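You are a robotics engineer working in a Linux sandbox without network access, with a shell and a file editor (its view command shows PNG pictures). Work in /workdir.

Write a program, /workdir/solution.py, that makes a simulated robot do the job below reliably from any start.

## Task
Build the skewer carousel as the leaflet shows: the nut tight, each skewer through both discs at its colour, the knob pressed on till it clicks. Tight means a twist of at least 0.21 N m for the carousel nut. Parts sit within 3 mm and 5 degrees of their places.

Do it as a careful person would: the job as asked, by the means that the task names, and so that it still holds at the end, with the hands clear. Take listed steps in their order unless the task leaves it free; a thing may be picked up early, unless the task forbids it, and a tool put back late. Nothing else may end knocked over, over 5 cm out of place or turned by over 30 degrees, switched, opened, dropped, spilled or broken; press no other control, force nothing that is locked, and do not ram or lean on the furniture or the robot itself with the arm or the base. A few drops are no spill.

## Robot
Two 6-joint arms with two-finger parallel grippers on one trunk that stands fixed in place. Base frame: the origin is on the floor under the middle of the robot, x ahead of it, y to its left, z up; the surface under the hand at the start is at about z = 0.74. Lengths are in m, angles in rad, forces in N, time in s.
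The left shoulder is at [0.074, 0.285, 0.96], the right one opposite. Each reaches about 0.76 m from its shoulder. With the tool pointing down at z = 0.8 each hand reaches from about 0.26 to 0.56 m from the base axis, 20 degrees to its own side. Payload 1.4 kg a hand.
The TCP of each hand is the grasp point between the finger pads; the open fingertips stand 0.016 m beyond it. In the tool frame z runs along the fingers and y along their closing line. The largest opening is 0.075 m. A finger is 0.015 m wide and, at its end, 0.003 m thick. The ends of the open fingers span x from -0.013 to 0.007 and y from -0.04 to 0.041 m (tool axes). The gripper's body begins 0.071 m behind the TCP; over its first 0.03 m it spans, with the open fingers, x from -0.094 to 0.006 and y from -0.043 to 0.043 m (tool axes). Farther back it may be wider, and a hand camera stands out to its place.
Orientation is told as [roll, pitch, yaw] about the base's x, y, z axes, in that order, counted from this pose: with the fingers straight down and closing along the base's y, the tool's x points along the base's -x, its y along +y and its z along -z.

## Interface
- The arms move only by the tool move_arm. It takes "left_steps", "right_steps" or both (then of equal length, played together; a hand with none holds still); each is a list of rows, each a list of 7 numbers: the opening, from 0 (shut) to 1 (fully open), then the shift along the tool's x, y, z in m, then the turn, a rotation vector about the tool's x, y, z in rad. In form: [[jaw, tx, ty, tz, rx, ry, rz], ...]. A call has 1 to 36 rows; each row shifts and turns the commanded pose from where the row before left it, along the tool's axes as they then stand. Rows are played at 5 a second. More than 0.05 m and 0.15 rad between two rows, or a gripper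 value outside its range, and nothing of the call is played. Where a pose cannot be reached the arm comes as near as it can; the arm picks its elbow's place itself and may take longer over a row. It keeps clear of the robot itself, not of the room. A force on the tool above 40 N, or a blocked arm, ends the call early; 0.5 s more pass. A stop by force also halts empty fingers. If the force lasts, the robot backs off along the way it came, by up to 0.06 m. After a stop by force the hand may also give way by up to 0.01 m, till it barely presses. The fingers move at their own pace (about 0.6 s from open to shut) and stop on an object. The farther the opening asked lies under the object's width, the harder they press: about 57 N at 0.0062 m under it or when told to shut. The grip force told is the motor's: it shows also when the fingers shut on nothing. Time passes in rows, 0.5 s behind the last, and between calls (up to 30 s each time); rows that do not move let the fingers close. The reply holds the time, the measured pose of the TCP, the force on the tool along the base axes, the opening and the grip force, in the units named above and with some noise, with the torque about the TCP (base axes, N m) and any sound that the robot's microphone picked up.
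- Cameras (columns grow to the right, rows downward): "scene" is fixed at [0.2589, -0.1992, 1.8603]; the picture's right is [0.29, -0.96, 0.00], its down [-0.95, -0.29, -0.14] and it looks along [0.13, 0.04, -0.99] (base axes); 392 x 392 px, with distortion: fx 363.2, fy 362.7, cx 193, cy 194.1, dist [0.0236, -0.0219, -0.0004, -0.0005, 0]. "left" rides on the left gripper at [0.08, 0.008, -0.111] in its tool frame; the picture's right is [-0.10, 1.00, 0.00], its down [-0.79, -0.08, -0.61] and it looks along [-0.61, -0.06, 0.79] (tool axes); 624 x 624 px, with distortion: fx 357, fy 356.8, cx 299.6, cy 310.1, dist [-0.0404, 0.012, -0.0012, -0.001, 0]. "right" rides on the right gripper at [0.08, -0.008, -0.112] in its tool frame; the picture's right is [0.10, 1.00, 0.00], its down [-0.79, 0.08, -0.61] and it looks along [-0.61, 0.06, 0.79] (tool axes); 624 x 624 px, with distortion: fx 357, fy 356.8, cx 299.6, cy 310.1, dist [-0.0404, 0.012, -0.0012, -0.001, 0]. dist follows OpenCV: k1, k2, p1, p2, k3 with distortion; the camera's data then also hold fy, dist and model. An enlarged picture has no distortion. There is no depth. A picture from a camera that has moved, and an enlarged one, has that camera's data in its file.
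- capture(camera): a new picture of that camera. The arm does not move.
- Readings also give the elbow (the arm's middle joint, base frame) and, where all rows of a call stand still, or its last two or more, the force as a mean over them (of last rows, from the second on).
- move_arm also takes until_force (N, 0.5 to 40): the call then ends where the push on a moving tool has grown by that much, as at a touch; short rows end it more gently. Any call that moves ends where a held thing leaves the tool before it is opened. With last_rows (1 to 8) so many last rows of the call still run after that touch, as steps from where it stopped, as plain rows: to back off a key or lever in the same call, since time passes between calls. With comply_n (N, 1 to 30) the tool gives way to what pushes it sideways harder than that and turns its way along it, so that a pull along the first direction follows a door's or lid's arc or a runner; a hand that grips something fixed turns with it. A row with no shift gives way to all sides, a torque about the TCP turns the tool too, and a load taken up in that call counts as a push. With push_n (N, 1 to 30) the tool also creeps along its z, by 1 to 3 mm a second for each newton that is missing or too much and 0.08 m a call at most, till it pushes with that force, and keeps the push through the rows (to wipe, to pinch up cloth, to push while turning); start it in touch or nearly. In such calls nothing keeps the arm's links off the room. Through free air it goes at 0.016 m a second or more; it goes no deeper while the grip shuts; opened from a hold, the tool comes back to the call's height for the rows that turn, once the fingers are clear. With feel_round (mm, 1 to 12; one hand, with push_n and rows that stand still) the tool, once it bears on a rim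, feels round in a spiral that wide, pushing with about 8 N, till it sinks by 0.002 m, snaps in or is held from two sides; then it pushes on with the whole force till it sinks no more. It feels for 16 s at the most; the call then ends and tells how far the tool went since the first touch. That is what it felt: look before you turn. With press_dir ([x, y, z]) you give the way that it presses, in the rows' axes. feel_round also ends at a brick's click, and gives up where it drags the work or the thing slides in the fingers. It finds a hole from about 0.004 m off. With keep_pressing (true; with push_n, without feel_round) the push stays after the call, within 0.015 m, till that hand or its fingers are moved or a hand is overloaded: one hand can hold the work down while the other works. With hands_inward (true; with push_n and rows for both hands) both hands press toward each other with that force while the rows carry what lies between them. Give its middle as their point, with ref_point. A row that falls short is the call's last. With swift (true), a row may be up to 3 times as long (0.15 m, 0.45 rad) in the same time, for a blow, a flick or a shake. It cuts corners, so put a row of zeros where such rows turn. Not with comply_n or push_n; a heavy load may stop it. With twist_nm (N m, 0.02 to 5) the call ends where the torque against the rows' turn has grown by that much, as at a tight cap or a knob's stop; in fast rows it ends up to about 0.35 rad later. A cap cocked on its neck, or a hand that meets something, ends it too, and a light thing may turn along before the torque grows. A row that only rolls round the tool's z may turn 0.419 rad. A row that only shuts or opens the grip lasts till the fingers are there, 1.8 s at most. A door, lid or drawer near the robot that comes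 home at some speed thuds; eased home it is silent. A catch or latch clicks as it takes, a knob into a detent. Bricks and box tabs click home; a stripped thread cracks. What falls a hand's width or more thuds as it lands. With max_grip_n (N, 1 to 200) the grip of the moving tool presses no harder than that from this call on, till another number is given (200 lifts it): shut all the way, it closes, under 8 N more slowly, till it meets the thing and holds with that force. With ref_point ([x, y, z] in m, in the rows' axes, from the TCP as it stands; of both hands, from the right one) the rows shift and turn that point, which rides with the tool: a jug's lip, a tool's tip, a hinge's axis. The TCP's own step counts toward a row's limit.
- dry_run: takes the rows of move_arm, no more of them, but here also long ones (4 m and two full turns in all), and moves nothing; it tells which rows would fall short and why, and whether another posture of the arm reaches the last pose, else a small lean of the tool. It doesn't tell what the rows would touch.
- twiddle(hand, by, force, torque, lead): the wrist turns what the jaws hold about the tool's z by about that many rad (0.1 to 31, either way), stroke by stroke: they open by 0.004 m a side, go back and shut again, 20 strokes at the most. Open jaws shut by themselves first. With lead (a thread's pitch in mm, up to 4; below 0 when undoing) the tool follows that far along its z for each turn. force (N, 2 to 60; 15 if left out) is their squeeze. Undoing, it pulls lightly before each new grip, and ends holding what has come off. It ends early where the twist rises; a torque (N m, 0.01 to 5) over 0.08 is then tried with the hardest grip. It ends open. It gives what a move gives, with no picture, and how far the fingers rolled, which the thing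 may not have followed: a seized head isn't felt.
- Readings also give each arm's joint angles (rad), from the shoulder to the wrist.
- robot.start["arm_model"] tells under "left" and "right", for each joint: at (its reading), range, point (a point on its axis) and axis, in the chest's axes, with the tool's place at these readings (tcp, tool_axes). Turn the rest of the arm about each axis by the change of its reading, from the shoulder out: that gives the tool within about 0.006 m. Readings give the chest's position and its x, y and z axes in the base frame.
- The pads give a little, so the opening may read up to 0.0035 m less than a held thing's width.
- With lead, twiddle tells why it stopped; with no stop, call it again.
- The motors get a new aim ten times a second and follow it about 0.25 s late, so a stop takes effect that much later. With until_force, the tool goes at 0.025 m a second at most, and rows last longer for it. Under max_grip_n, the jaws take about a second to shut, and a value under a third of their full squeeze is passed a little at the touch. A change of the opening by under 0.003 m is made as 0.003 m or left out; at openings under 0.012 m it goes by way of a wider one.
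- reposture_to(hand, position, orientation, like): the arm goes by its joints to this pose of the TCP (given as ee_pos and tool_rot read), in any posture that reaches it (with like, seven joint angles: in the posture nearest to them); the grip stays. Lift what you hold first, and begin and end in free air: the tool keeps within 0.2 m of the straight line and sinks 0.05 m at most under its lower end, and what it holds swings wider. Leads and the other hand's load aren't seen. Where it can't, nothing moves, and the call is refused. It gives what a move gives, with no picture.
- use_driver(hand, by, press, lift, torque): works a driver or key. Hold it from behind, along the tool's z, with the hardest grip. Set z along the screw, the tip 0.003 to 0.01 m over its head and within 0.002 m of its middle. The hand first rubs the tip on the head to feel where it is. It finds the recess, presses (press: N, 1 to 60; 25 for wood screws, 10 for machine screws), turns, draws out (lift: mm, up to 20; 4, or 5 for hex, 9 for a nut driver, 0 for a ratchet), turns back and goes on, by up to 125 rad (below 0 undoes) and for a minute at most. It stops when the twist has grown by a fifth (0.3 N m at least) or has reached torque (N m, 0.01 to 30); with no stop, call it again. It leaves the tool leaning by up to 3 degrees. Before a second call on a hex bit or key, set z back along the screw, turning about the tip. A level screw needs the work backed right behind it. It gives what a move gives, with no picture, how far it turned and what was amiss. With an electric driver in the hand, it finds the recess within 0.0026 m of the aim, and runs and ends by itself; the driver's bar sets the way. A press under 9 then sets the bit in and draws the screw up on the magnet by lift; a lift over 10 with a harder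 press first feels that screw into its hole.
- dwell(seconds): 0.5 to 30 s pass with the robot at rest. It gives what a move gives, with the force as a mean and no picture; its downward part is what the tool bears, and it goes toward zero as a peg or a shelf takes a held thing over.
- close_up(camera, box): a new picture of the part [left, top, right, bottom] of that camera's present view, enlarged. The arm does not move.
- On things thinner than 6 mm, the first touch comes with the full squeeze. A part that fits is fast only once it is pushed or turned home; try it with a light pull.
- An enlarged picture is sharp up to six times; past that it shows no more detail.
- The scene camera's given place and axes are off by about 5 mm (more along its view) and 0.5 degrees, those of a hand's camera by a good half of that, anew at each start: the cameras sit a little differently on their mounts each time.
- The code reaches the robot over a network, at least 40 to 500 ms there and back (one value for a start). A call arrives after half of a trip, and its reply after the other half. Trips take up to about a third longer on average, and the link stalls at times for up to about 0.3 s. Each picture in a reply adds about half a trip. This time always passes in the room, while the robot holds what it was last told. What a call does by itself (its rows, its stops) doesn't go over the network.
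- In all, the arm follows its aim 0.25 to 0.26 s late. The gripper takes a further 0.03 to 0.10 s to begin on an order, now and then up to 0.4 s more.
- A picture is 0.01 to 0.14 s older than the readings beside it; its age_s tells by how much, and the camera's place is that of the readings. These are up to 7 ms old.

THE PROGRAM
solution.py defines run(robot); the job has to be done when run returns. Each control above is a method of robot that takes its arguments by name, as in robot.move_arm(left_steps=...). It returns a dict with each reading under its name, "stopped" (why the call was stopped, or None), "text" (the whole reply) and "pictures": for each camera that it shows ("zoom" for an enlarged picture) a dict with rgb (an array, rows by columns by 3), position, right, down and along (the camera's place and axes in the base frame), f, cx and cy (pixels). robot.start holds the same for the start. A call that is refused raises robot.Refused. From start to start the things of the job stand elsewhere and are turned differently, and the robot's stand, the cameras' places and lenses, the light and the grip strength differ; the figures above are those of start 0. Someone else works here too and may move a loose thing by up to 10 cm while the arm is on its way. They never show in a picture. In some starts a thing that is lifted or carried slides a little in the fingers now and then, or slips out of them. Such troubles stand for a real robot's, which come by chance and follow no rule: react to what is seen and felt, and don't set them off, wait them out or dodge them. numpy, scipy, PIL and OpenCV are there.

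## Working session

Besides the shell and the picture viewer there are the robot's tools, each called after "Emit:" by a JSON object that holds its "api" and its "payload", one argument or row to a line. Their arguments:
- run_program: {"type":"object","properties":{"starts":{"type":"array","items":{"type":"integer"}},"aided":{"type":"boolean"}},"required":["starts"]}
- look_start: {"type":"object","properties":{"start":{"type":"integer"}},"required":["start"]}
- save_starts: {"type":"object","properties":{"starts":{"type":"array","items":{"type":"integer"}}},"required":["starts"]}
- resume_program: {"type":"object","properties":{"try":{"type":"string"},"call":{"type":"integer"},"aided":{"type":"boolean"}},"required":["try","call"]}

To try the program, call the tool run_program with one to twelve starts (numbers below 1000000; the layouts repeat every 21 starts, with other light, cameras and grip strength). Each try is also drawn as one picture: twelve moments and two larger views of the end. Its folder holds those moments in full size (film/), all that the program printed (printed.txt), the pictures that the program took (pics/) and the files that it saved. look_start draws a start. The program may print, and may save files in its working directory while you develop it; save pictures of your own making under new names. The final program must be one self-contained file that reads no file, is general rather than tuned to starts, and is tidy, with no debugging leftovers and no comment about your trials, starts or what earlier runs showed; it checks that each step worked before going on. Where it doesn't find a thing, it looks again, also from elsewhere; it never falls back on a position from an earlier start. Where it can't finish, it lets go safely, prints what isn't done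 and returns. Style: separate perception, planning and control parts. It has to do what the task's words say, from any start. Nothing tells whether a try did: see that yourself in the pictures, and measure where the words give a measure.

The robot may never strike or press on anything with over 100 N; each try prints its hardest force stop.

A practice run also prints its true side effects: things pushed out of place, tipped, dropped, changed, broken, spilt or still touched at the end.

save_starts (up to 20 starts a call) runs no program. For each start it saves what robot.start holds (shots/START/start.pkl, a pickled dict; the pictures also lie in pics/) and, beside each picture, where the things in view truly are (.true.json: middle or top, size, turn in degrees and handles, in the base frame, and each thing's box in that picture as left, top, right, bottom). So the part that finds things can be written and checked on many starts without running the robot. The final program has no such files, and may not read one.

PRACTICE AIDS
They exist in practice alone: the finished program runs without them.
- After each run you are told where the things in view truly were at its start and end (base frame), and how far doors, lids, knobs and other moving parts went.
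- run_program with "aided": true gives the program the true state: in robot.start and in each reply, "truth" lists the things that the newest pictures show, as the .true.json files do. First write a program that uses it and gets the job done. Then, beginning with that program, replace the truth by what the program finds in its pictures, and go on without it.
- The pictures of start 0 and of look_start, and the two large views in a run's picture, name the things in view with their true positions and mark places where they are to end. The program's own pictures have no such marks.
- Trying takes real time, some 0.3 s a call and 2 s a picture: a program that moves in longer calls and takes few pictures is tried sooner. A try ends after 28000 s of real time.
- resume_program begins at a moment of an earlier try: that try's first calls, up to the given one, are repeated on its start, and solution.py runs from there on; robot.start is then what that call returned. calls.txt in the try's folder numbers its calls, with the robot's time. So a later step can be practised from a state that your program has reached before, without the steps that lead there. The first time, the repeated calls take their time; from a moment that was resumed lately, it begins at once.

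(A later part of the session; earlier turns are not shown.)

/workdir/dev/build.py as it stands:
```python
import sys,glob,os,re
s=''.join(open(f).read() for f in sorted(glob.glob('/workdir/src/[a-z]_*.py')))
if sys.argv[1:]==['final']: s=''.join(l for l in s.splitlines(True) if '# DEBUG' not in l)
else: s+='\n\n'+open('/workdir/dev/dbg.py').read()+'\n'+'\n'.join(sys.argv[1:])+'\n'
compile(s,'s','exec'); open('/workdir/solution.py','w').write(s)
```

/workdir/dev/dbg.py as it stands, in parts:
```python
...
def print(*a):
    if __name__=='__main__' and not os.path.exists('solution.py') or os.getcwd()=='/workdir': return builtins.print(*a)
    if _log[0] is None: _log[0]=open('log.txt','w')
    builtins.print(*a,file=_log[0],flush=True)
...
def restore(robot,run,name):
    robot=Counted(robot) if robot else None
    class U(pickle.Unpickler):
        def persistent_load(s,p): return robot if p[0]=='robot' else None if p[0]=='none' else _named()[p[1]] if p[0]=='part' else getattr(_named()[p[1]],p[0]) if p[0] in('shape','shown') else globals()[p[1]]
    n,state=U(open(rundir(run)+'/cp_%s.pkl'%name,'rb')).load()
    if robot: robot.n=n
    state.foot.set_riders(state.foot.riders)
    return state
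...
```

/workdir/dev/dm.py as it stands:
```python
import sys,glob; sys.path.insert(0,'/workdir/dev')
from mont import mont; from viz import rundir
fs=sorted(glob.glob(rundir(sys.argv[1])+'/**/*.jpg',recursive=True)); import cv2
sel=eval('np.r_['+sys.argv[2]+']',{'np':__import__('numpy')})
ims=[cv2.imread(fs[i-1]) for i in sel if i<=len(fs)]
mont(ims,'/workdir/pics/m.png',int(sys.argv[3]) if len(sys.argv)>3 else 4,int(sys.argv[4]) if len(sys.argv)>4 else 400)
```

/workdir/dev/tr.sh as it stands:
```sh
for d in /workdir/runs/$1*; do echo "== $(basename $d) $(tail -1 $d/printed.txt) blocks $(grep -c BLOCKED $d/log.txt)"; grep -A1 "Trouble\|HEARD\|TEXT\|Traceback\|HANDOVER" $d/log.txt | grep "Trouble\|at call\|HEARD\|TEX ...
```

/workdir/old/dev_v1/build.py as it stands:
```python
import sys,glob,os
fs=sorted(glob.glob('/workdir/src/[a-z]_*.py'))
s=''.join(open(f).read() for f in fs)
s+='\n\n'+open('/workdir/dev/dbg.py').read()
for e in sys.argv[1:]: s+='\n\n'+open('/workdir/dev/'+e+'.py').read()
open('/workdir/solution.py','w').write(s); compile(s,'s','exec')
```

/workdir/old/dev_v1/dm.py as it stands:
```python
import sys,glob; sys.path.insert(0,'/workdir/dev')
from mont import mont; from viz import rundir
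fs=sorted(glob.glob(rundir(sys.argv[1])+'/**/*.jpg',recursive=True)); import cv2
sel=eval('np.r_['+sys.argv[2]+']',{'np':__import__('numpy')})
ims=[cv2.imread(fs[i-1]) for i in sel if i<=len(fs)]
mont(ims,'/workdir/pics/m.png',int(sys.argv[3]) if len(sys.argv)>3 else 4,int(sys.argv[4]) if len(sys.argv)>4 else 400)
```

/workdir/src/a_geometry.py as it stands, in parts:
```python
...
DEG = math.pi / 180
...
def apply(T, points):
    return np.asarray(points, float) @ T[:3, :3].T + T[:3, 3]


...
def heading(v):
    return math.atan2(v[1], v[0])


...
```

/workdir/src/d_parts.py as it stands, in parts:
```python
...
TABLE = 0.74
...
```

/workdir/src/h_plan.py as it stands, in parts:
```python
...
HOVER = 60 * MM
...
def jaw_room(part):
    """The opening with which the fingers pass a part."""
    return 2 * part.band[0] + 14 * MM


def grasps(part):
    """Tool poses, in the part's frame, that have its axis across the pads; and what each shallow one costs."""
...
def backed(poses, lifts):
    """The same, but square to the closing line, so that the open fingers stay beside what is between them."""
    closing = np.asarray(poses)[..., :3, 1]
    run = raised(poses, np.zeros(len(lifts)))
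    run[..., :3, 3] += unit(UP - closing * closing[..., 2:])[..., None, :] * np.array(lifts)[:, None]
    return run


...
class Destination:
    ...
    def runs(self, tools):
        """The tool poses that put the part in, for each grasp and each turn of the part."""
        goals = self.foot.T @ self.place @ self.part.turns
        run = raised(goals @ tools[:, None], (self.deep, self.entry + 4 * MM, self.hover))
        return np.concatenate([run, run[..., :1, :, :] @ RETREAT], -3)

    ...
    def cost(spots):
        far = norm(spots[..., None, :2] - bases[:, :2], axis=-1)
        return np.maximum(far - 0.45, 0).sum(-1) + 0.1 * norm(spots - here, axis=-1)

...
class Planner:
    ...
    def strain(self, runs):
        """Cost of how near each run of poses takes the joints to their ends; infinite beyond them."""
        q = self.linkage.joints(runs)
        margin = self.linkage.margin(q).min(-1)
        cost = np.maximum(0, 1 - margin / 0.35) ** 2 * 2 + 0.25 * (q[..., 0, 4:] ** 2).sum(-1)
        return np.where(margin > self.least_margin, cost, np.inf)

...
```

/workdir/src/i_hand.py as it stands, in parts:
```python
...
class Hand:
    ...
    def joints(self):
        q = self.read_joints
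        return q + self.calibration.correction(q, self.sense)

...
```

```bash
cd /workdir; bash dev/tr.sh 038; grep -h "REPOSTURE" runs/038*/log.txt | sort | uniq -c; sed -n '/DONE 7 /,$p' runs/038_start32/log.txt | head -24 | cut -c1-170; grep -n "nut" runs/038_start32/log.txt | head | cut -c1-200
```

```text
== 038_start30 steps done 19 fails 0 calls 803 real 1132 cpu 101 MB 524 blocks 1
   HEARD snap at call 796 t=1537
== 038_start32 steps done 7 fails 7 calls 405 real 572 cpu 97 MB 522 blocks 0
Trouble at "put the nut on": no hand can take the nut
   at call 322 pick_up < install < attempt
Trouble at "put the nut on": no hand can take the nut
   at call 336 pick_up < install < attempt
Trouble at "put the nut on": no hand can take the nut
   at call 349 pick_up < install < attempt
Trouble at "put the nut on": no hand can take the nut
   at call 362 pick_up < install < attempt
Trouble at "put the nut on": no hand can take the nut
   at call 375 pick_up < install < attempt
Trouble at "put the nut on": no hand can take the nut
   at call 388 pick_up < install < attempt
Trouble at "put the nut on": no hand can take the nut
   at call 401 pick_up < install < attempt
== 038_start36 steps done 19 fails 2 calls 909 real 1128 cpu 101 MB 532 blocks 2
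Trouble at "press the knob on": the knob does not click
   at call 838 press < install < attempt
Trouble at "press the knob on": the knob does not click
   at call 873 press < install < attempt
   HEARD snap at call 901 t=1430
== 038_start43 steps done 19 fails 0 calls 868 real 1183 cpu 100 MB 528 blocks 10
   HEARD snap at call 861 t=1597
== 038_start67 steps done 19 fails 2 calls 896 real 1125 cpu 109 MB 539 blocks 8
   TEXT call 312 stopped in row 1 (left hand): the held thing left the tool; the commanded pose is now the measured one
Trouble at "put the black disc on": stopped in row 1 (left hand): the held thing left the tool; the commanded pose is now the measured one
   at call 312 travel < put_in < install < attempt
   TEXT call 370 stopped in row 4 (left hand): the held thing left the tool; the commanded pose is now the measured one
Trouble at "put the brass collar on": stopped in row 4 (left hand): the held thing left the tool; the commanded pose is now the measured one
   at call 370 glide < lift < pick_up < install < attempt
   HEARD snap at call 890 t=1434
DONE 7 put the brass collar on call 322 t=640 real 475
Trouble at "put the nut on": no hand can take the nut
   at call 322 pick_up < install < attempt
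    c326 l travel off [2.5 0.6 1.9] rot 0.4 F [0.9 1.2 2.2] Mz -0.03 gap 50.0
    c327 r travel off [-0.8 -1.  -3.4] rot 0.8 F [-5.5 -1.8 -0.8] Mz 0.05 gap 39.8
    c329 r travel off [-0.6 -0.7 -5.1] rot 0.8 F [6.2 0.6 0.1] Mz -0.02 gap 39.8
    c331 r travel off [ 1.4 -1.3 -3.9] rot 0.5 F [-5.7 -1.4 -2.4] Mz 0.01 gap 39.8
    c333 r travel off [-1.3 -1.6 -3.3] rot 0.6 F [-2.3 -0.3  1.1] Mz 0.04 gap 39.8
  [106 c334 r] first nut 0.70 tilt 15.4 err [-13.3  -6.3  -3.1] yaw -22.8 true tilt 13
    c335 r travel off [-1.7 -2.3 -6.7] rot 1.1 F [ 0.2  0.8 -0.8] Mz -0.06 gap 39.8
   pairs nut 15 0.70 0.68 | nut 8 0.43 0.52
   believe low -4 hue 0.94 apart 3.2 1.5
  [107 c336 r] found nut 0.71 tilt 15.3 err [-13.2  -6.4  -3.2] yaw -22.8 true tilt 13
  [108 c336 r] found nut 0.68 tilt 15.1 err [-12.4  -8.9  -2.8] yaw -23.2 true tilt 13
Trouble at "put the nut on": no hand can take the nut
   at call 336 pick_up < install < attempt
    c340 r travel off [ 0.8 -1.1 -5.2] rot 0.7 F [ 2.4  0.5 -0.8] Mz 0.01 gap 39.8
    c342 r travel off [ 0.8 -1.4 -3.8] rot 0.9 F [-3.8 -1.  -1. ] Mz -0.03 gap 39.8
    c344 r travel off [ 1.9 -1.3 -3.2] rot 0.6 F [-6.6 -1.1 -1.1] Mz -0.04 gap 39.8
    c346 r travel off [-0.9 -1.8 -4.1] rot 0.6 F [2.2 0.7 1.1] Mz 0.03 gap 39.8
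  [109 c347 r] first nut 0.70 tilt 15.4 err [-13.2  -5.7  -2.7] yaw -19.4 true tilt 13
    c348 r travel off [-0.8 -1.6 -6.2] rot 0.9 F [4.7 0.7 0.3] Mz -0.06 gap 39.8
   pairs nut 15 0.70 0.68
   believe low -3 hue 0.94 apart 3.9 1.9
158:  [59 c124 r] first nut 0.71 tilt 14.3 err [-9.5 -5.3  1.1] yaw -20.5 true tilt 13
160:   pairs nut 14 0.71 0.69 | nut 9 0.43 0.56 | nut 166 0.48 0.48
162:  [60 c126 r] found nut 0.71 tilt 14.2 err [-9.4 -5.3  1. ] yaw -20.5 true tilt 13
163:  [61 c126 r] found nut 0.69 tilt 14.6 err [-9.7 -7.8  2.2] yaw -20.7 true tilt 13
318:Trouble at "put the nut on": no hand can take the nut
325:  [106 c334 r] first nut 0.70 tilt 15.4 err [-13.3  -6.3  -3.1] yaw -22.8 true tilt 13
327:   pairs nut 15 0.70 0.68 | nut 8 0.43 0.52
329:  [107 c336 r] found nut 0.71 tilt 15.3 err [-13.2  -6.4  -3.2] yaw -22.8 true tilt 13
330:  [108 c336 r] found nut 0.68 tilt 15.1 err [-12.4  -8.9  -2.8] yaw -23.2 true tilt 13
331:Trouble at "put the nut on": no hand can take the nut
```

View /workdir/runs/038_start43/film.png

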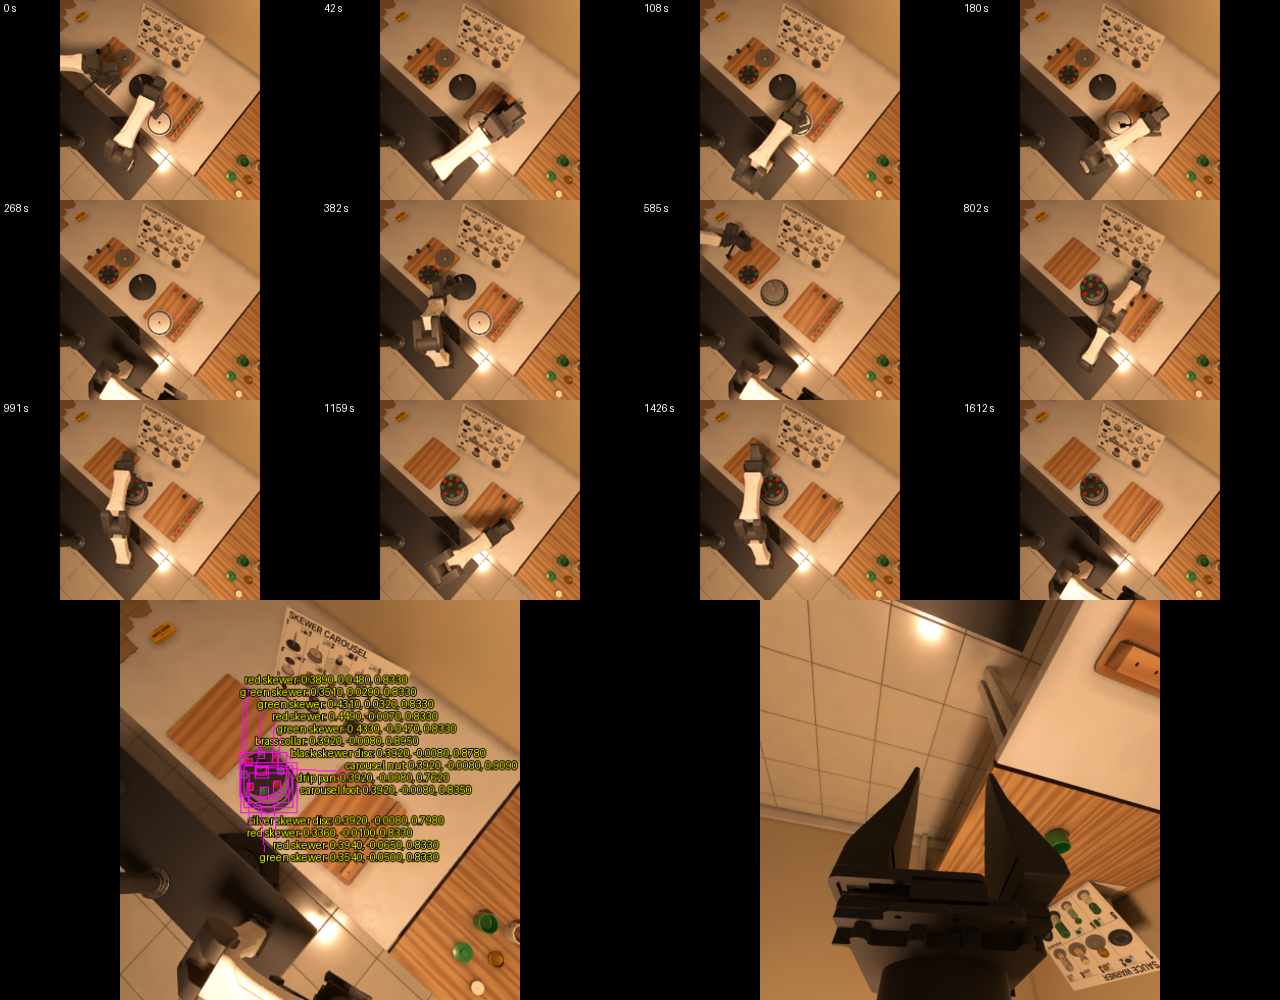

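```bash
cd /workdir; sed -n '/DONE 18 /,$p' runs/038_start36/log.txt | cut -c1-160
```

```text
DONE 18 put green skewer 4 in call 791 t=1306 real 1034
pick knob right direct cost 5.8 lean 85 at [ 638.1 -178.9  744.7] tilt 55
    c792 r travel off [-0.3 -0.3  1.8] rot 0.1 F [-3.  -0.1  1.3] Mz -0.01 gap 45.5
  [174 c793 r] look knob 0.67 tilt 54.7 at [ 648.5 -177.3  752. ]
  [175 c795 r] look knob 0.62 tilt 54.9 at [ 648.6 -176.8  751.1]
    c800 r sink off [1.1 0.6 4.5] rot 0.1 F [-0.7 -0.6  1.9] Mz -0.02 gap 45.5
    c801 r sink off [-1.4  0.  -4.2] rot 0.1 F [ 5.6  1.7 -0.6] Mz -0.06 gap 45.5
    c804 r shut off [0.3 0.8 1. ] rot 0.5 F [ 5.4  0.5 -1.4] Mz 0.00 gap 30.4
  [176 c806 r] load knob 0.72 tilt 54.5 at [ 649.7 -175.6  779.9] change [ 0.5  0.4 -0.9] [ 0.1 -0.1  0. ]
    c808 r travel off [ 1.1 -0.4 -2. ] rot 0.7 F [ 2.   2.1 -0.9] Mz 0.00 gap 30.4
  [177 c810 r] look foot 0.47 tilt 0.5 err [ 3.4 12.   1. ] yaw 1.8 true tilt 0
  [178 c811 r] load knob 0.73 tilt 1.1 at [404.4  27.3 961.9] change [-0.  0.  0.] [-0.3  0.   0. ]
    c812 r sink off [-1.9  1.7  1.2] rot 0.3 F [ 1.  -0.2  1.8] Mz 0.03 gap 30.4
    c816 r gate off [-0.3  0.6  1.2] rot 0.4 F [-2.1  0.   0.2] Mz 0.03 gap 30.4
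    c817 r sink off [0.5 0.7 0.8] rot 0.4 F [-1.9 -2.6  3.7] Mz 0.03 gap 30.4
    c818 r sink off [0.5 0.8 0.6] rot 0.5 F [-2.6 -2.2  3.7] Mz 0.04 gap 30.4
release at 181.6 planned 181.0 seat 181.0
    c819 r press off [ 0.3 -0.2 -0.2] rot 0.1 F [-2.8 -3.5  3.9] Mz 0.00 gap 30.4
    c820 r press off [ 0.3  0.1 -0.5] rot 0.7 F [-7.2 -6.2  6. ] Mz 0.00 gap 30.4
    c821 r press off [ 0.6 -0.2 -0.6] rot 0.7 F [-6.6 -6.4  5.6] Mz 0.02 gap 30.4
    c822 r press off [ 1.   0.1 -0.6] rot 0.5 F [-7.6 -7.6  3.5] Mz 0.02 gap 30.4
    c823 r press off [ 0.7  0.1 -1.2] rot 0.4 F [-5.9 -4.5  6.6] Mz 0.00 gap 30.4
    c824 r press off [ 0.7  0.2 -1.1] rot 0.4 F [-6.9 -6.2  6.7] Mz -0.06 gap 30.4
    c825 r press off [ 0.5  0.3 -1.3] rot 0.7 F [-6.2 -6.4  6.7] Mz -0.04 gap 30.4
    c826 r press off [ 0.5  0.5 -1.2] rot 0.6 F [-8.4 -8.2  5.7] Mz 0.02 gap 30.4
    c827 r press off [ 1.2  0.1 -1.3] rot 0.5 F [-6.8 -6.1  4.6] Mz -0.06 gap 30.4
    c828 r press off [ 0.3  0.3 -2. ] rot 0.5 F [-5.3 -5.4  6.8] Mz -0.05 gap 30.4
    c829 r press off [ 0.4  0.5 -2.2] rot 0.5 F [-8.5 -8.8 10.1] Mz -0.06 gap 30.4
    c830 r press off [ 0.8  0.5 -2.5] rot 0.7 F [-9.7 -8.7 11. ] Mz -0.02 gap 30.4
    c831 r press off [ 0.1  0.5 -2.6] rot 0.5 F [-3.4 -4.4  9.6] Mz -0.06 gap 30.4
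    c832 r press off [ 0.2  0.6 -2.8] rot 0.6 F [-6.3 -4.8 10.4] Mz -0.02 gap 30.4
    c833 r press off [ 0.3  0.3 -3.1] rot 0.5 F [-6.9 -6.8 11.5] Mz -0.03 gap 30.4
    c834 r press off [ 0.3  0.8 -3.1] rot 0.4 F [-6.2 -7.4  9.1] Mz 0.00 gap 30.4
    c835 r press off [ 0.9 -0.  -4. ] rot 0.2 F [-9.6 -8.   9.7] Mz -0.09 gap 30.4
    c836 r press off [ 0.8 -0.1 -4. ] rot 0.4 F [-8.5 -6.9 10.9] Mz -0.04 gap 30.4
    c837 r press off [-0.5  0.9 -4.7] rot 0.6 F [-5.7 -6.3 10.2] Mz 0.00 gap 30.4
    c838 r press off [ 0.4  0.6 -5.1] rot 0.6 F [-9.4 -8.4 12.1] Mz -0.06 gap 30.4
Trouble at "press the knob on": the knob does not click
   at call 838 press < install < attempt
    c842 r travel off [0.7 1.6 0.4] rot 0.4 F [-0.5  0.5 -3.1] Mz -0.03 gap 30.4
  [179 c844 r] look foot 0.44 tilt 0.4 err [ 4.8 12.8  0.5] yaw 2.1 true tilt 0
  [180 c845 r] load knob 0.74 tilt 2.8 at [403.4  29.3 964.5] change [-0.8 -0.7  0.1] [-1.8  1.9  0. ]
    c846 r sink off [-0.3 -1.1  1.5] rot 0.7 F [0.6 0.3 2. ] Mz 0.00 gap 30.4
    c847 r sink off [-0.  -0.4 -1.5] rot 0.1 F [-0.3 -0.4  1. ] Mz -0.02 gap 30.4
    c851 r gate off [0.5 0.7 1.1] rot 0.3 F [ 1.4  1.2 -1.4] Mz -0.01 gap 30.4
    c852 r sink off [ 0.4 -0.8  0.9] rot 0.6 F [-2.2 -1.5  3.4] Mz -0.01 gap 30.4
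    c853 r sink off [-0.1 -0.3  1.6] rot 0.6 F [-0.2 -0.6 -1.9] Mz 0.00 gap 30.4
release at 182.6 planned 181.0 seat 181.0
    c854 r press off [ 0.8  0.  -0.5] rot 0.3 F [-3.  -2.6 -0.4] Mz -0.03 gap 30.4
    c855 r press off [ 0.2  0.4 -1.1] rot 0.3 F [-2.6 -1.9  4.8] Mz 0.03 gap 30.4
    c856 r press off [ 0.3  0.5 -0.9] rot 0.5 F [-2.4 -3.8  3.1] Mz -0.04 gap 30.4
    c857 r press off [ 0.2  0.5 -1.2] rot 0.7 F [-2.8 -2.9  5.2] Mz 0.00 gap 30.4
    c858 r press off [ 0.5 -0.1 -1.2] rot 0.5 F [-3.3 -1.9  1.2] Mz -0.05 gap 30.4
    c859 r press off [-0.1  0.5 -1.5] rot 0.5 F [-2.5 -3.3  5. ] Mz 0.03 gap 30.4
    c860 r press off [ 0.3  0.4 -2. ] rot 0.4 F [-4.9 -4.2  6.2] Mz -0.02 gap 30.4
    c861 r press off [ 0.2  0.1 -2.2] rot 0.5 F [-2.4 -2.5  7.5] Mz 0.02 gap 30.4
    c862 r press off [ 0.1  0.1 -2.5] rot 0.7 F [-3.4 -2.9  6.6] Mz 0.01 gap 30.4
    c863 r press off [ 0.3  0.1 -2.5] rot 0.4 F [-2.4 -2.8  4.4] Mz 0.01 gap 30.4
    c864 r press off [ 0.3  0.6 -2.9] rot 0.5 F [-5.6 -6.9  8.4] Mz 0.01 gap 30.4
    c865 r press off [ 0.6  0.7 -2.8] rot 0.7 F [-7.  -6.7  7.2] Mz 0.00 gap 30.4
    c866 r press off [ 0.7  0.2 -3.3] rot 0.7 F [-5.3 -5.2  9.1] Mz 0.02 gap 30.4
    c867 r press off [ 0.3  0.7 -3.5] rot 0.4 F [-4.4 -4.   7.2] Mz 0.00 gap 30.4
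    c868 r press off [ 1.   0.2 -3.9] rot 0.3 F [-6.3 -4.2 10.3] Mz -0.06 gap 30.4
    c869 r press off [-0.   0.1 -4. ] rot 0.5 F [-0.8  0.2  7. ] Mz -0.02 gap 30.4
    c870 r press off [ 0.3  0.2 -4.7] rot 0.3 F [-3.4 -2.3  7.4] Mz 0.02 gap 30.4
    c871 r press off [ 0.9  0.1 -5.3] rot 0.4 F [-8.  -6.4 12.6] Mz -0.03 gap 30.4
    c872 r press off [ 0.3  0.5 -5.7] rot 0.6 F [-8.  -7.6 10.9] Mz 0.03 gap 30.4
    c873 r press off [ 0.3  0.4 -5.8] rot 0.4 F [-4.5 -5.7 10.3] Mz 0.00 gap 30.4
Trouble at "press the knob on": the knob does not click
   at call 873 press < install < attempt
    c877 r travel off [ 0.6  0.7 -0.3] rot 0.6 F [-1.9 -3.7  1.8] Mz 0.04 gap 30.4
  [181 c879 r] look foot 0.53 tilt 1.8 err [ 2.4 12.7 -0.2] yaw 2.4 true tilt 0
  [182 c880 r] load knob 0.75 tilt 2.7 at [403.6  29.5 963.7] change [-0.7 -0.1  0.1] [-0.5  2.   0. ]
    c881 r sink off [-0.  -1.   0.8] rot 0.5 F [ 0.5 -1.1  1.2] Mz -0.02 gap 30.4
    c882 r gate off [ 0.3 -0.   0.5] rot 0.4 F [-0.7 -2.3  0.8] Mz 0.01 gap 30.4
    c883 r sink off [ 0.7 -0.2  8.8] rot 0.9 F [-0.2  1.3 -1.2] Mz -0.02 gap 30.4 STOP
    c884 r sink off [-0.5 -0.9  0.7] rot 0.7 F [ 0.7 -0.1  1.4] Mz -0.03 gap 30.4
    c885 r sink off [-0.1 -0.5  0.7] rot 0.1 F [-0.9  0.   3.3] Mz 0.01 gap 30.4
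release at 181.7 planned 181.0 seat 181.0
    c886 r press off [ 0.6  0.3 -0. ] rot 0.5 F [-2.4 -2.1  4.6] Mz 0.02 gap 30.4
    c887 r press off [ 0.6  0.3 -0. ] rot 0.7 F [-1.9 -1.2  4.1] Mz 0.03 gap 30.4
    c888 r press off [ 0.5  0.4 -0.3] rot 0.9 F [-2.2 -1.4  6.3] Mz -0.02 gap 30.4
    c889 r press off [ 0.6  0.  -0.5] rot 0.8 F [-3.2 -2.7  7.6] Mz -0.03 gap 30.4
    c890 r press off [-0.1  1.1 -0.8] rot 0.4 F [-1.4 -0.9  4.2] Mz -0.01 gap 30.4
    c891 r press off [-0.1  1.1 -1. ] rot 0.9 F [-3.4 -2.2  8.3] Mz 0.07 gap 30.4
    c892 r press off [-0.2  0.7 -1. ] rot 0.9 F [ 0.3 -0.4  6.8] Mz -0.02 gap 30.4
    c893 r press off [ 0.4  0.7 -1.2] rot 0.7 F [-2.8 -3.5  8.9] Mz 0.07 gap 30.4
    c894 r press off [ 0.1  0.2 -1.5] rot 0.5 F [-1.5 -1.6  8.6] Mz 0.08 gap 30.4
    c895 r press off [ 0.4  0.2 -1.6] rot 0.9 F [-2.6 -3.7 10.4] Mz 0.06 gap 30.4
    c896 r press off [ 0.5  0.  -1.9] rot 0.4 F [-3.2 -0.8 10.5] Mz 0.03 gap 30.4
    c897 r press off [ 0.2  0.5 -2.3] rot 0.5 F [-2.8 -2.9 12. ] Mz 0.04 gap 30.4
    c898 r press off [ 0.3 -0.1 -3. ] rot 0.6 F [-2.6 -2.3 11.3] Mz 0.00 gap 30.4
    c899 r press off [ 0.4 -0.  -3.4] rot 0.3 F [-1.8 -1.9 10.7] Mz 0.03 gap 30.4
    c900 r press off [ 0.8  0.  -3.8] rot 0.8 F [-6.5 -3.8 14.3] Mz 0.06 gap 30.4
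   HEARD snap at call 901 t=1430
    c901 r press off [ 0.3 -0.5 -4.6] rot 0.5 F [-2.5 -1.8 13.9] Mz -0.08 gap 30.4
  [183 c905 r] look foot 0.63 tilt 1.0 err [ 3.5 12.9  7.9] yaw 2.1 true tilt 0
  [184 c906 r] rider knob 0.68 tilt 1.1 at [403.2  29.3 932.9] change [-0.7  0.2 -0.3] [ 0.   0.5 -0. ]
DONE 19 press the knob on call 906 t=1434 real 1126
    c909 r travel off [ 1.3 -1.3 -0.8] rot 0.4 F [-0.3  1.6 -2.8] Mz 0.01 gap 46.4
The carousel is built.
```

```bash
cd /workdir; sed -n '/DONE 4 /,/DONE 7 /p' runs/038_start67/log.txt | grep -v "sink off\|travel off" | cut -c1-175
```

```text
DONE 4 put the silver disc on call 236 t=489 real 357
pick long spacer left direct cost 10.2 lean -45 at [583.2 459.3 750.5] tilt 90
  [82 c240 l] look long spacer 0.72 tilt 90.4 err [-7.3  1.7 -1.9] yaw -11.3 true tilt 90
  [83 c242 l] look long spacer 0.63 tilt 90.4 err [-8.8  1.3 -4.5] yaw -10.4 true tilt 90
    c247 l shut off [0.7 0.7 0.3] rot 0.3 F [0.4 0.3 0. ] Mz 0.02 gap 26.7
  [84 c249 l] slid long spacer 0.62 tilt 90.2 err [-6.9  1.1 -1.2] yaw -9.3 true tilt 90 change [ 0.1  2.5 -0. ] [-0.2 -0.8  1.9]
  [85 c253 l] look foot 0.83 tilt 0.0 err [-4.8 -0.6  2.5] yaw -0.7 true tilt 0
  [86 c254 l] load long spacer 0.64 tilt 0.7 err [-6.1 -0.2  1.7] yaw 1.3 true tilt 179 change [-0.2 -0.   0.2] [-0.  -0.  -0.4]
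    c259 l gate off [ 0.   0.2 -0.2] rot 0.2 F [ 0.  -0.6 -0.1] Mz -0.03 gap 26.7
    c266 l gate off [-0.1  0.  -0.8] rot 0.2 F [-0.8  1.2 -2.2] Mz 0.00 gap 26.7
BLOCKED at 153.9
    c271 l gate off [-0.1  0.4 -0.2] rot 0.3 F [ 1.1 -0.2  0.1] Mz 0.01 gap 26.7
BLOCKED at 154.5
    c279 l gate off [-0.3  0.3 -1.2] rot 0.2 F [-1.2  2.5 -2.2] Mz -0.01 gap 26.7
release at 81.0 planned 68.0 seat 68.0
release at 78.6 planned 68.0 seat 68.0
release at 68.0 planned 68.0 seat 68.0
  [87 c299 l] look foot 0.77 tilt 0.4 err [-6.9 -1.4  2.7] yaw 0.1 true tilt 0
  [88 c300 l] rider long spacer 0.55 tilt 0.1 err [-7.3 -0.9  0.7] yaw -1.2 true tilt 180 change [-0.1  0.1 -0.9] [ 0.1  0.1 -0.1]
DONE 5 put the long spacer on call 300 t=574 real 424
pick black disc left direct cost 0.6 lean 40 at [351.5 222.9 746.8] tilt 1
  [89 c304 l] look black disc 0.82 tilt 0.5 err [-6.9  0.6 -0.6] yaw 0.9 true tilt 0
  [90 c306 l] look black disc 0.82 tilt 0.4 err [-7.5  0.2 -0.6] yaw 0.8 true tilt 0
    c309 l shut off [-0.1 -0.2  0.1] rot 0.3 F [-2.4  2.2  4.9] Mz -0.05 gap 30.9
  [91 c311 l] load black disc 0.83 tilt 1.3 err [-6.4 -0.6 17.4] yaw 4.7 true tilt 1 change [0.8 0.6 0.6] [0.3 0.  0.1]
   TEXT call 312 stopped in row 1 (left hand): the held thing left the tool; the commanded pose is now the measured one
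Trouble at "put the black disc on": stopped in row 1 (left hand): the held thing left the tool; the commanded pose is now the measured one
   at call 312 travel < put_in < install < attempt
  [92 c326 l] first black disc 0.82 tilt 0.6 err [-7.5  0.8 -1.3] yaw 37.2 true tilt 0
   pairs black disc 0 0.82 0.83
   believe low 6 hue 1.00 apart 0.6 0.1
  [93 c328 l] found black disc 0.86 tilt 0.5 err [-7.6  0.8 -1.2] yaw -0.0 true tilt 0
  [94 c328 l] found black disc 0.85 tilt 0.5 err [-7.6  0.7 -0.7] yaw 0.0 true tilt 0
  [95 c330 l] look black disc 0.83 tilt 0.6 err [-7.5  0.4 -1. ] yaw 0.2 true tilt 0
pick black disc left direct cost 0.6 lean 40 at [347.3 224.6 747. ] tilt 1
  [96 c332 l] look black disc 0.82 tilt 0.6 err [-8.  -0.  -1.1] yaw 0.3 true tilt 0
  [97 c334 l] look black disc 0.83 tilt 0.5 err [-7.8  0.3 -0.4] yaw 0.2 true tilt 0
    c337 l shut off [0.7 0.2 0.1] rot 0.2 F [-3.4  1.4  1.8] Mz -0.06 gap 31.3
  [98 c339 l] load black disc 0.83 tilt 1.3 err [-6.7  0.  -0.9] yaw 0.3 true tilt 1 change [0.3 0.4 0.3] [-0.  -0.   0.1]
  [99 c342 l] look foot 0.64 tilt 0.4 err [-4.8 -0.9  0.1] yaw 1.3 true tilt 0
  [100 c343 l] load black disc 0.76 tilt 1.2 err [-4.5 -0.5  0.6] yaw 0.1 true tilt 1 change [ 0.  -0.  -0.2] [-0. -0. -0.]
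    c348 l gate off [ 0.1 -0.2  0.9] rot 0.3 F [-2.1  1.9 -4.3] Mz 0.04 gap 31.1
    c354 l gate off [ 0.8 -0.6  1. ] rot 0.2 F [ 0.7 -0.2 -0.7] Mz 0.03 gap 31.1
release at 127.7 planned 128.0 seat 128.0
  [101 c361 l] look foot 0.70 tilt 0.4 err [-6.2 -0.7 -0.6] yaw -0.3 true tilt 0
  [102 c362 l] rider black disc 0.77 tilt 0.3 err [-5.9 -0.8 -0.5] yaw 0.4 true tilt 0 change [ 0.  -0.1 -0.1] [-0.1  0.  -0. ]
DONE 6 put the black disc on call 362 t=652 real 480
pick brass collar left direct cost 1.0 lean 35 at [317.4 371.8 747.1] tilt 1
  [103 c364 l] look brass collar 0.79 tilt 0.7 err [-8.4  0.6 -1.1] yaw 0.6 true tilt 0
  [104 c366 l] look brass collar 0.75 tilt 0.7 err [-8.4  0.2 -1.1] yaw 0.5 true tilt 0
    c369 l shut off [0.8 0.4 0. ] rot 0.3 F [-2.  -0.4  1.5] Mz -0.01 gap 34.7
   TEXT call 370 stopped in row 4 (left hand): the held thing left the tool; the commanded pose is now the measured one
Trouble at "put the brass collar on": stopped in row 4 (left hand): the held thing left the tool; the commanded pose is now the measured one
   at call 370 glide < lift < pick_up < install < attempt
  [105 c384 l] first brass collar 0.74 tilt 0.8 err [-8.4  0.4 -1.7] yaw -43.0 true tilt 0
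   pairs brass collar 0 0.74 0.78 | brass collar 62 0.55 0.21 | brass collar 25 0.56 0.25
   believe low 6 hue 0.86 apart 1.2 0.4
  [106 c386 l] found brass collar 0.72 tilt 0.7 err [-8.5  0.5 -1.5] yaw 0.1 true tilt 0
  [107 c386 l] found brass collar 0.74 tilt 1.1 err [-9.2  1.  -1. ] yaw 0.7 true tilt 0
pick brass collar left direct cost 1.1 lean 40 at [314.9 371.9 746.9] tilt 1
  [108 c388 l] look brass collar 0.76 tilt 0.8 err [-9.   0.2 -0.6] yaw 0.3 true tilt 0
  [109 c390 l] look brass collar 0.75 tilt 0.7 err [-9.1 -0.1 -0.7] yaw 0.2 true tilt 0
    c395 l shut off [-0.9 -0.7 -0.5] rot 0.3 F [0.5 0.  0.3] Mz 0.00 gap 34.7
  [110 c397 l] load brass collar 0.91 tilt 1.0 err [-8.1  0.8 -0.3] yaw 0.2 true tilt 0 change [1.3 0.3 1. ] [-0.3 -0.2 -0.1]
  [111 c400 l] look foot 0.57 tilt 0.3 err [-5.7 -0.7 -0.1] yaw -0.5 true tilt 0
  [112 c401 l] load brass collar 0.68 tilt 0.5 err [-5.3 -0.9  0.5] yaw -0.3 true tilt 1 change [-0.   0.3  0.1] [-0.  -0.  -0.1]
    c403 l gate off [ 0.4 -0.6  0.1] rot 0.2 F [-3.6  2.1 -2.7] Mz 0.04 gap 34.7
    c406 l gate off [ 0.6 -0.4  0.2] rot 0.3 F [-3.7  3.1 -1.4] Mz -0.03 gap 34.7
release at 147.5 planned 148.0 seat 148.0
  [113 c412 l] look foot 0.74 tilt 0.2 err [-5.6 -0.3  0.2] yaw 0.4 true tilt 0
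  [114 c413 l] rider brass collar 0.66 tilt 0.2 err [-5.6 -0.2 -0.6] yaw 0.1 true tilt 0 change [-0.   0.  -0.9] [ 0.   0.  -0.3]
DONE 7 put the brass collar on call 413 t=717 real 527
```

```bash
cd /workdir; cat > solution.py <<'EOF'
import numpy as np
from scipy.spatial.transform import Rotation as Ro
np.set_printoptions(precision=2,suppress=True,linewidth=200)
FD=np.diag([-1.,1,-1])
def P(r): return Ro.from_euler('xyz',r['right_tool_rot']).as_matrix()@FD, np.array(r['right_ee_pos'])
def run(robot):
    r=robot.start; R0,p0=P(r); print('fingers',R0[:,2])
    def show(l,r):
        R,p=P(r); print(l,'t',r['clock'],'p',(p-p0)*1000,'rot',np.degrees(Ro.from_matrix(R@R0.T).as_rotvec()),'F',r['right_ft_force'],r.get('heard'),[l for l in r['text'].split('\n') if not l.startswith(('left','right','chest','clock','truth'))])
    def mv(d,n=1,**k): return robot.move_arm(right_steps=[[0,*(R0.T@np.array(d)/1000).tolist(),0,0,0]]*n,**k)
    for k in range(4): show('plain',mv((0,0,-1.25),2))
    show('back',mv((0,0,2.5),4))
    for f in (10,16,22,28):
        r=mv((0,0,0),8,push_n=f,press_dir=(R0.T@[0,0,-1]).tolist()); show('push %d'%f,r)
        if r.get('heard'): break
    show('still',mv((0,0,0),3))
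EOF
```

```text
(no output)
```

Emit:
{"api": "resume_program", "payload": {
  "try": "038_start36",
  "call": 818
}}

```text
start 36: the program ran to its end; ended at 1356 s after 9 calls; force stops 1, the hardest at 40 N; side effects: carousel knob is still touched; carousel skewer1 does not stay where it was left; carousel skewer2 does not stay where it was left; carousel skewer0 does not stay where it was left; picture: runs/039_start36/film.png
truly, at the start (base frame, m): carousel foot middle [0.423, 0.035, 0.835], turned -178.0 degrees; drip pan middle [0.41, -0.198, 0.758], turned 166.0 degrees; short spacer middle [0.451, 0.41, 0.756], turned -6.0 degrees; silver skewer disc middle [0.569, 0.256, 0.758], turned -107.0 degrees; long spacer middle [0.531, 0.443, 0.778], turned 125.0 degrees; black skewer disc middle [0.382, 0.259, 0.758], turned -89.0 degrees; brass collar middle [0.302, 0.444, 0.753], turned 167.0 degrees; red skewer middle [0.34, -0.329, 0.809], turned -90.0 degrees; green skewer middle [0.412, -0.329, 0.809], turned -90.0 degrees; red skewer middle [0.376, -0.329, 0.809], turned -90.0 degrees; green skewer middle [0.52, -0.329, 0.809], turned -90.0 degrees; red skewer middle [0.448, -0.329, 0.809], turned -90.0 degrees; green skewer middle [0.556, -0.329, 0.809], turned -90.0 degrees; red skewer middle [0.484, -0.329, 0.809], turned -90.0 degrees; green skewer middle [0.592, -0.329, 0.809], turned -90.0 degrees; carousel nut middle [0.558, -0.114, 0.755], turned -131.0 degrees
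truly, at the end (base frame, m): carousel foot middle [0.401, 0.019, 0.837], turned 179.0 degrees; drip pan middle [0.399, 0.018, 0.764], turned 179.0 degrees; short spacer middle [0.4, 0.018, 0.782], turned -91.0 degrees; silver skewer disc middle [0.4, 0.018, 0.8], turned 178.0 degrees; long spacer middle [0.401, 0.019, 0.84], turned 88.0 degrees; black skewer disc middle [0.401, 0.019, 0.88], turned -91.0 degrees; brass collar middle [0.402, 0.02, 0.897], turned -2.0 degrees; red skewer middle [0.399, -0.037, 0.835], turned -55.0 degrees; green skewer middle [0.361, -0.021, 0.836], turned -43.0 degrees; red skewer middle [0.344, 0.02, 0.836], turned -44.0 degrees; green skewer middle [0.439, -0.022, 0.835], turned -55.0 degrees; red skewer middle [0.456, 0.017, 0.834], turned -44.0 degrees; green skewer middle [0.362, 0.058, 0.835], turned -39.0 degrees; red skewer middle [0.402, 0.074, 0.834], turned -44.0 degrees; green skewer middle [0.441, 0.058, 0.834], turned -43.0 degrees; lifting knob middle [0.403, 0.021, 0.935], turned 109.0 degrees
fingers [ 0.74  0.66 -0.13]
plain t 1344.7 p [ 0.6 -0.8 -0.2] rot [ 0.12 -0.12  0.  ] F [-5.0, -3.4, 4.9] None []
plain t 1345.7 p [ 0.9 -1.  -0.5] rot [ 0.46 -0.51 -0.17] F [-5.0, -4.5, 4.8] None []
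plain t 1346.7 p [ 1.9 -1.  -1.1] rot [ 0.77 -0.85 -0.23] F [-9.5, -7.7, 7.4] None []
plain t 1347.7 p [ 2.2 -0.7 -1.6] rot [ 1.2  -1.31 -0.28] F [-10.3, -8.7, 7.9] None []
back t 1349.0 p [ 0.2 -0.4  0.9] rot [ 0.11 -0.13 -0.17] F [0.6, 0.5, -2.2] None []
push 10 t 1351.2 p [ 2.7  0.8 -2.3] rot [ 2.4  -2.63 -0.22] F [-13.6, -11.8, 9.8] None []
push 16 t 1353.4 p [ 5.9  4.  -4.3] rot [ 5.78 -6.3  -0.49] F [-15.0, -12.8, 11.6] None []
push 22 t 1354.8 p [ 7.9  5.3 -3.5] rot [ 6.93 -7.21 -0.62] F [-11.9, -9.2, 18.3] snap ['heard: snap', 'stops so far: 1, the hardest at 40 N', 'stopped in row 5 (right hand): the force on the tool passed its limit at 40 N (the readings are from after the stop); the commanded pose is now the measured one']
still t 1356.0 p [ 7.8  5.3 -3.5] rot [ 6.93 -7.22 -0.62] F [-11.8, -9.7, 17.8] None ['stops so far: 1, the hardest at 40 N']
```

```bash
cd /workdir; python3 dev/dm.py 038_start32 106,107,108 3 460; cat > dev/t_pick.py <<'EOF'
import sys; sys.path.insert(0,'/workdir/dev')
exec(open('/workdir/solution.py').read().replace("__name__=='__main__'","False"))
job=restore(None,sys.argv[1],int(sys.argv[2])); part=eval(sys.argv[3])
w=job.world
for b,T in w.fixtures: print(apply(T,b.corners)[[1,3,5,7]].ravel()*1000)
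th=[t for t in w.things if t.part is part][0]; print(th.T[:3,3]*1000,th.T[:3,2]*100, 'low',(apply(th.T,part.points)[:,2].min()-TABLE)*1000)
for hand in job.hands:
    pl=hand.planner; tools,cost=grasps(part); runs=backed(th.T@tools,(0,0.012,0.025,HOVER)); st=pl.strain(runs); ok=np.isfinite(st); print(hand.side,ok.sum())
    if not ok.any(): continue
    room=np.array([pl.room(q,jaw_room(part)) for q in np.swapaxes(pl.linkage.joints(runs[ok]),0,1)]).T
    for k in np.argsort(-room.min(1))[:6]:
        g=tools[ok][k]; print(' lean %.0f yaw %.0f shallow %.1f'%(math.atan2(-g[2,0],-g[2,2])/DEG,heading((th.T@g)[:3,1])/DEG,cost[ok][k]),room[k]*1000)
EOF
python3 dev/build.py; python3 dev/t_pick.py 038_start32 7 NUT
```

```text
[218.4 147.8 748.  227.5 420.6 748.  540.4 137.1 748.  549.5 409.9 748. ]
[ 242.5 -421.2  748.   242.5 -142.5  748.   578.8 -421.2  748.   578.8 -142.5  748. ]
[ 244.7 -408.8  790.   244.9 -364.8  790.   563.3 -410.1  790.   563.5 -366.1  790. ]
[ 571.3 -194.   737.8] [25.6  1.4 96.7] low -4.527858136213703
left 150
 lean 70 yaw 63 shallow 0.8 [-26.3 -22.2 -14.2  12. ]
 lean 70 yaw 63 shallow 0.0 [-26.6 -23.3 -15.7  10.8]
 lean 75 yaw 72 shallow 0.8 [-26.6 -21.2  -9.8  16.2]
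 lean 70 yaw 43 shallow 0.8 [-25.6 -28.4 -20.3   2.3]
 lean 75 yaw 72 shallow 0.0 [-29.1 -23.6 -12.2  14.8]
 lean 70 yaw 43 shallow 0.0 [-28.  -29.6 -22.    1.2]
right 376
 lean 40 yaw 53 shallow 0.8 [-0.5  7.4 16.3 17.6]
 lean 45 yaw 53 shallow 0.8 [-0.5  7.2 16.2 10.6]
 lean 50 yaw 53 shallow 0.8 [-0.6  6.9 16.1  7.9]
 lean 35 yaw 131 shallow 0.8 [-0.6  7.6 16.6 47.2]
 lean 40 yaw 131 shallow 0.8 [-0.7  7.6 16.6 47.5]
 lean 45 yaw 131 shallow 0.8 [-0.8  7.5 16.5 45.6]
```

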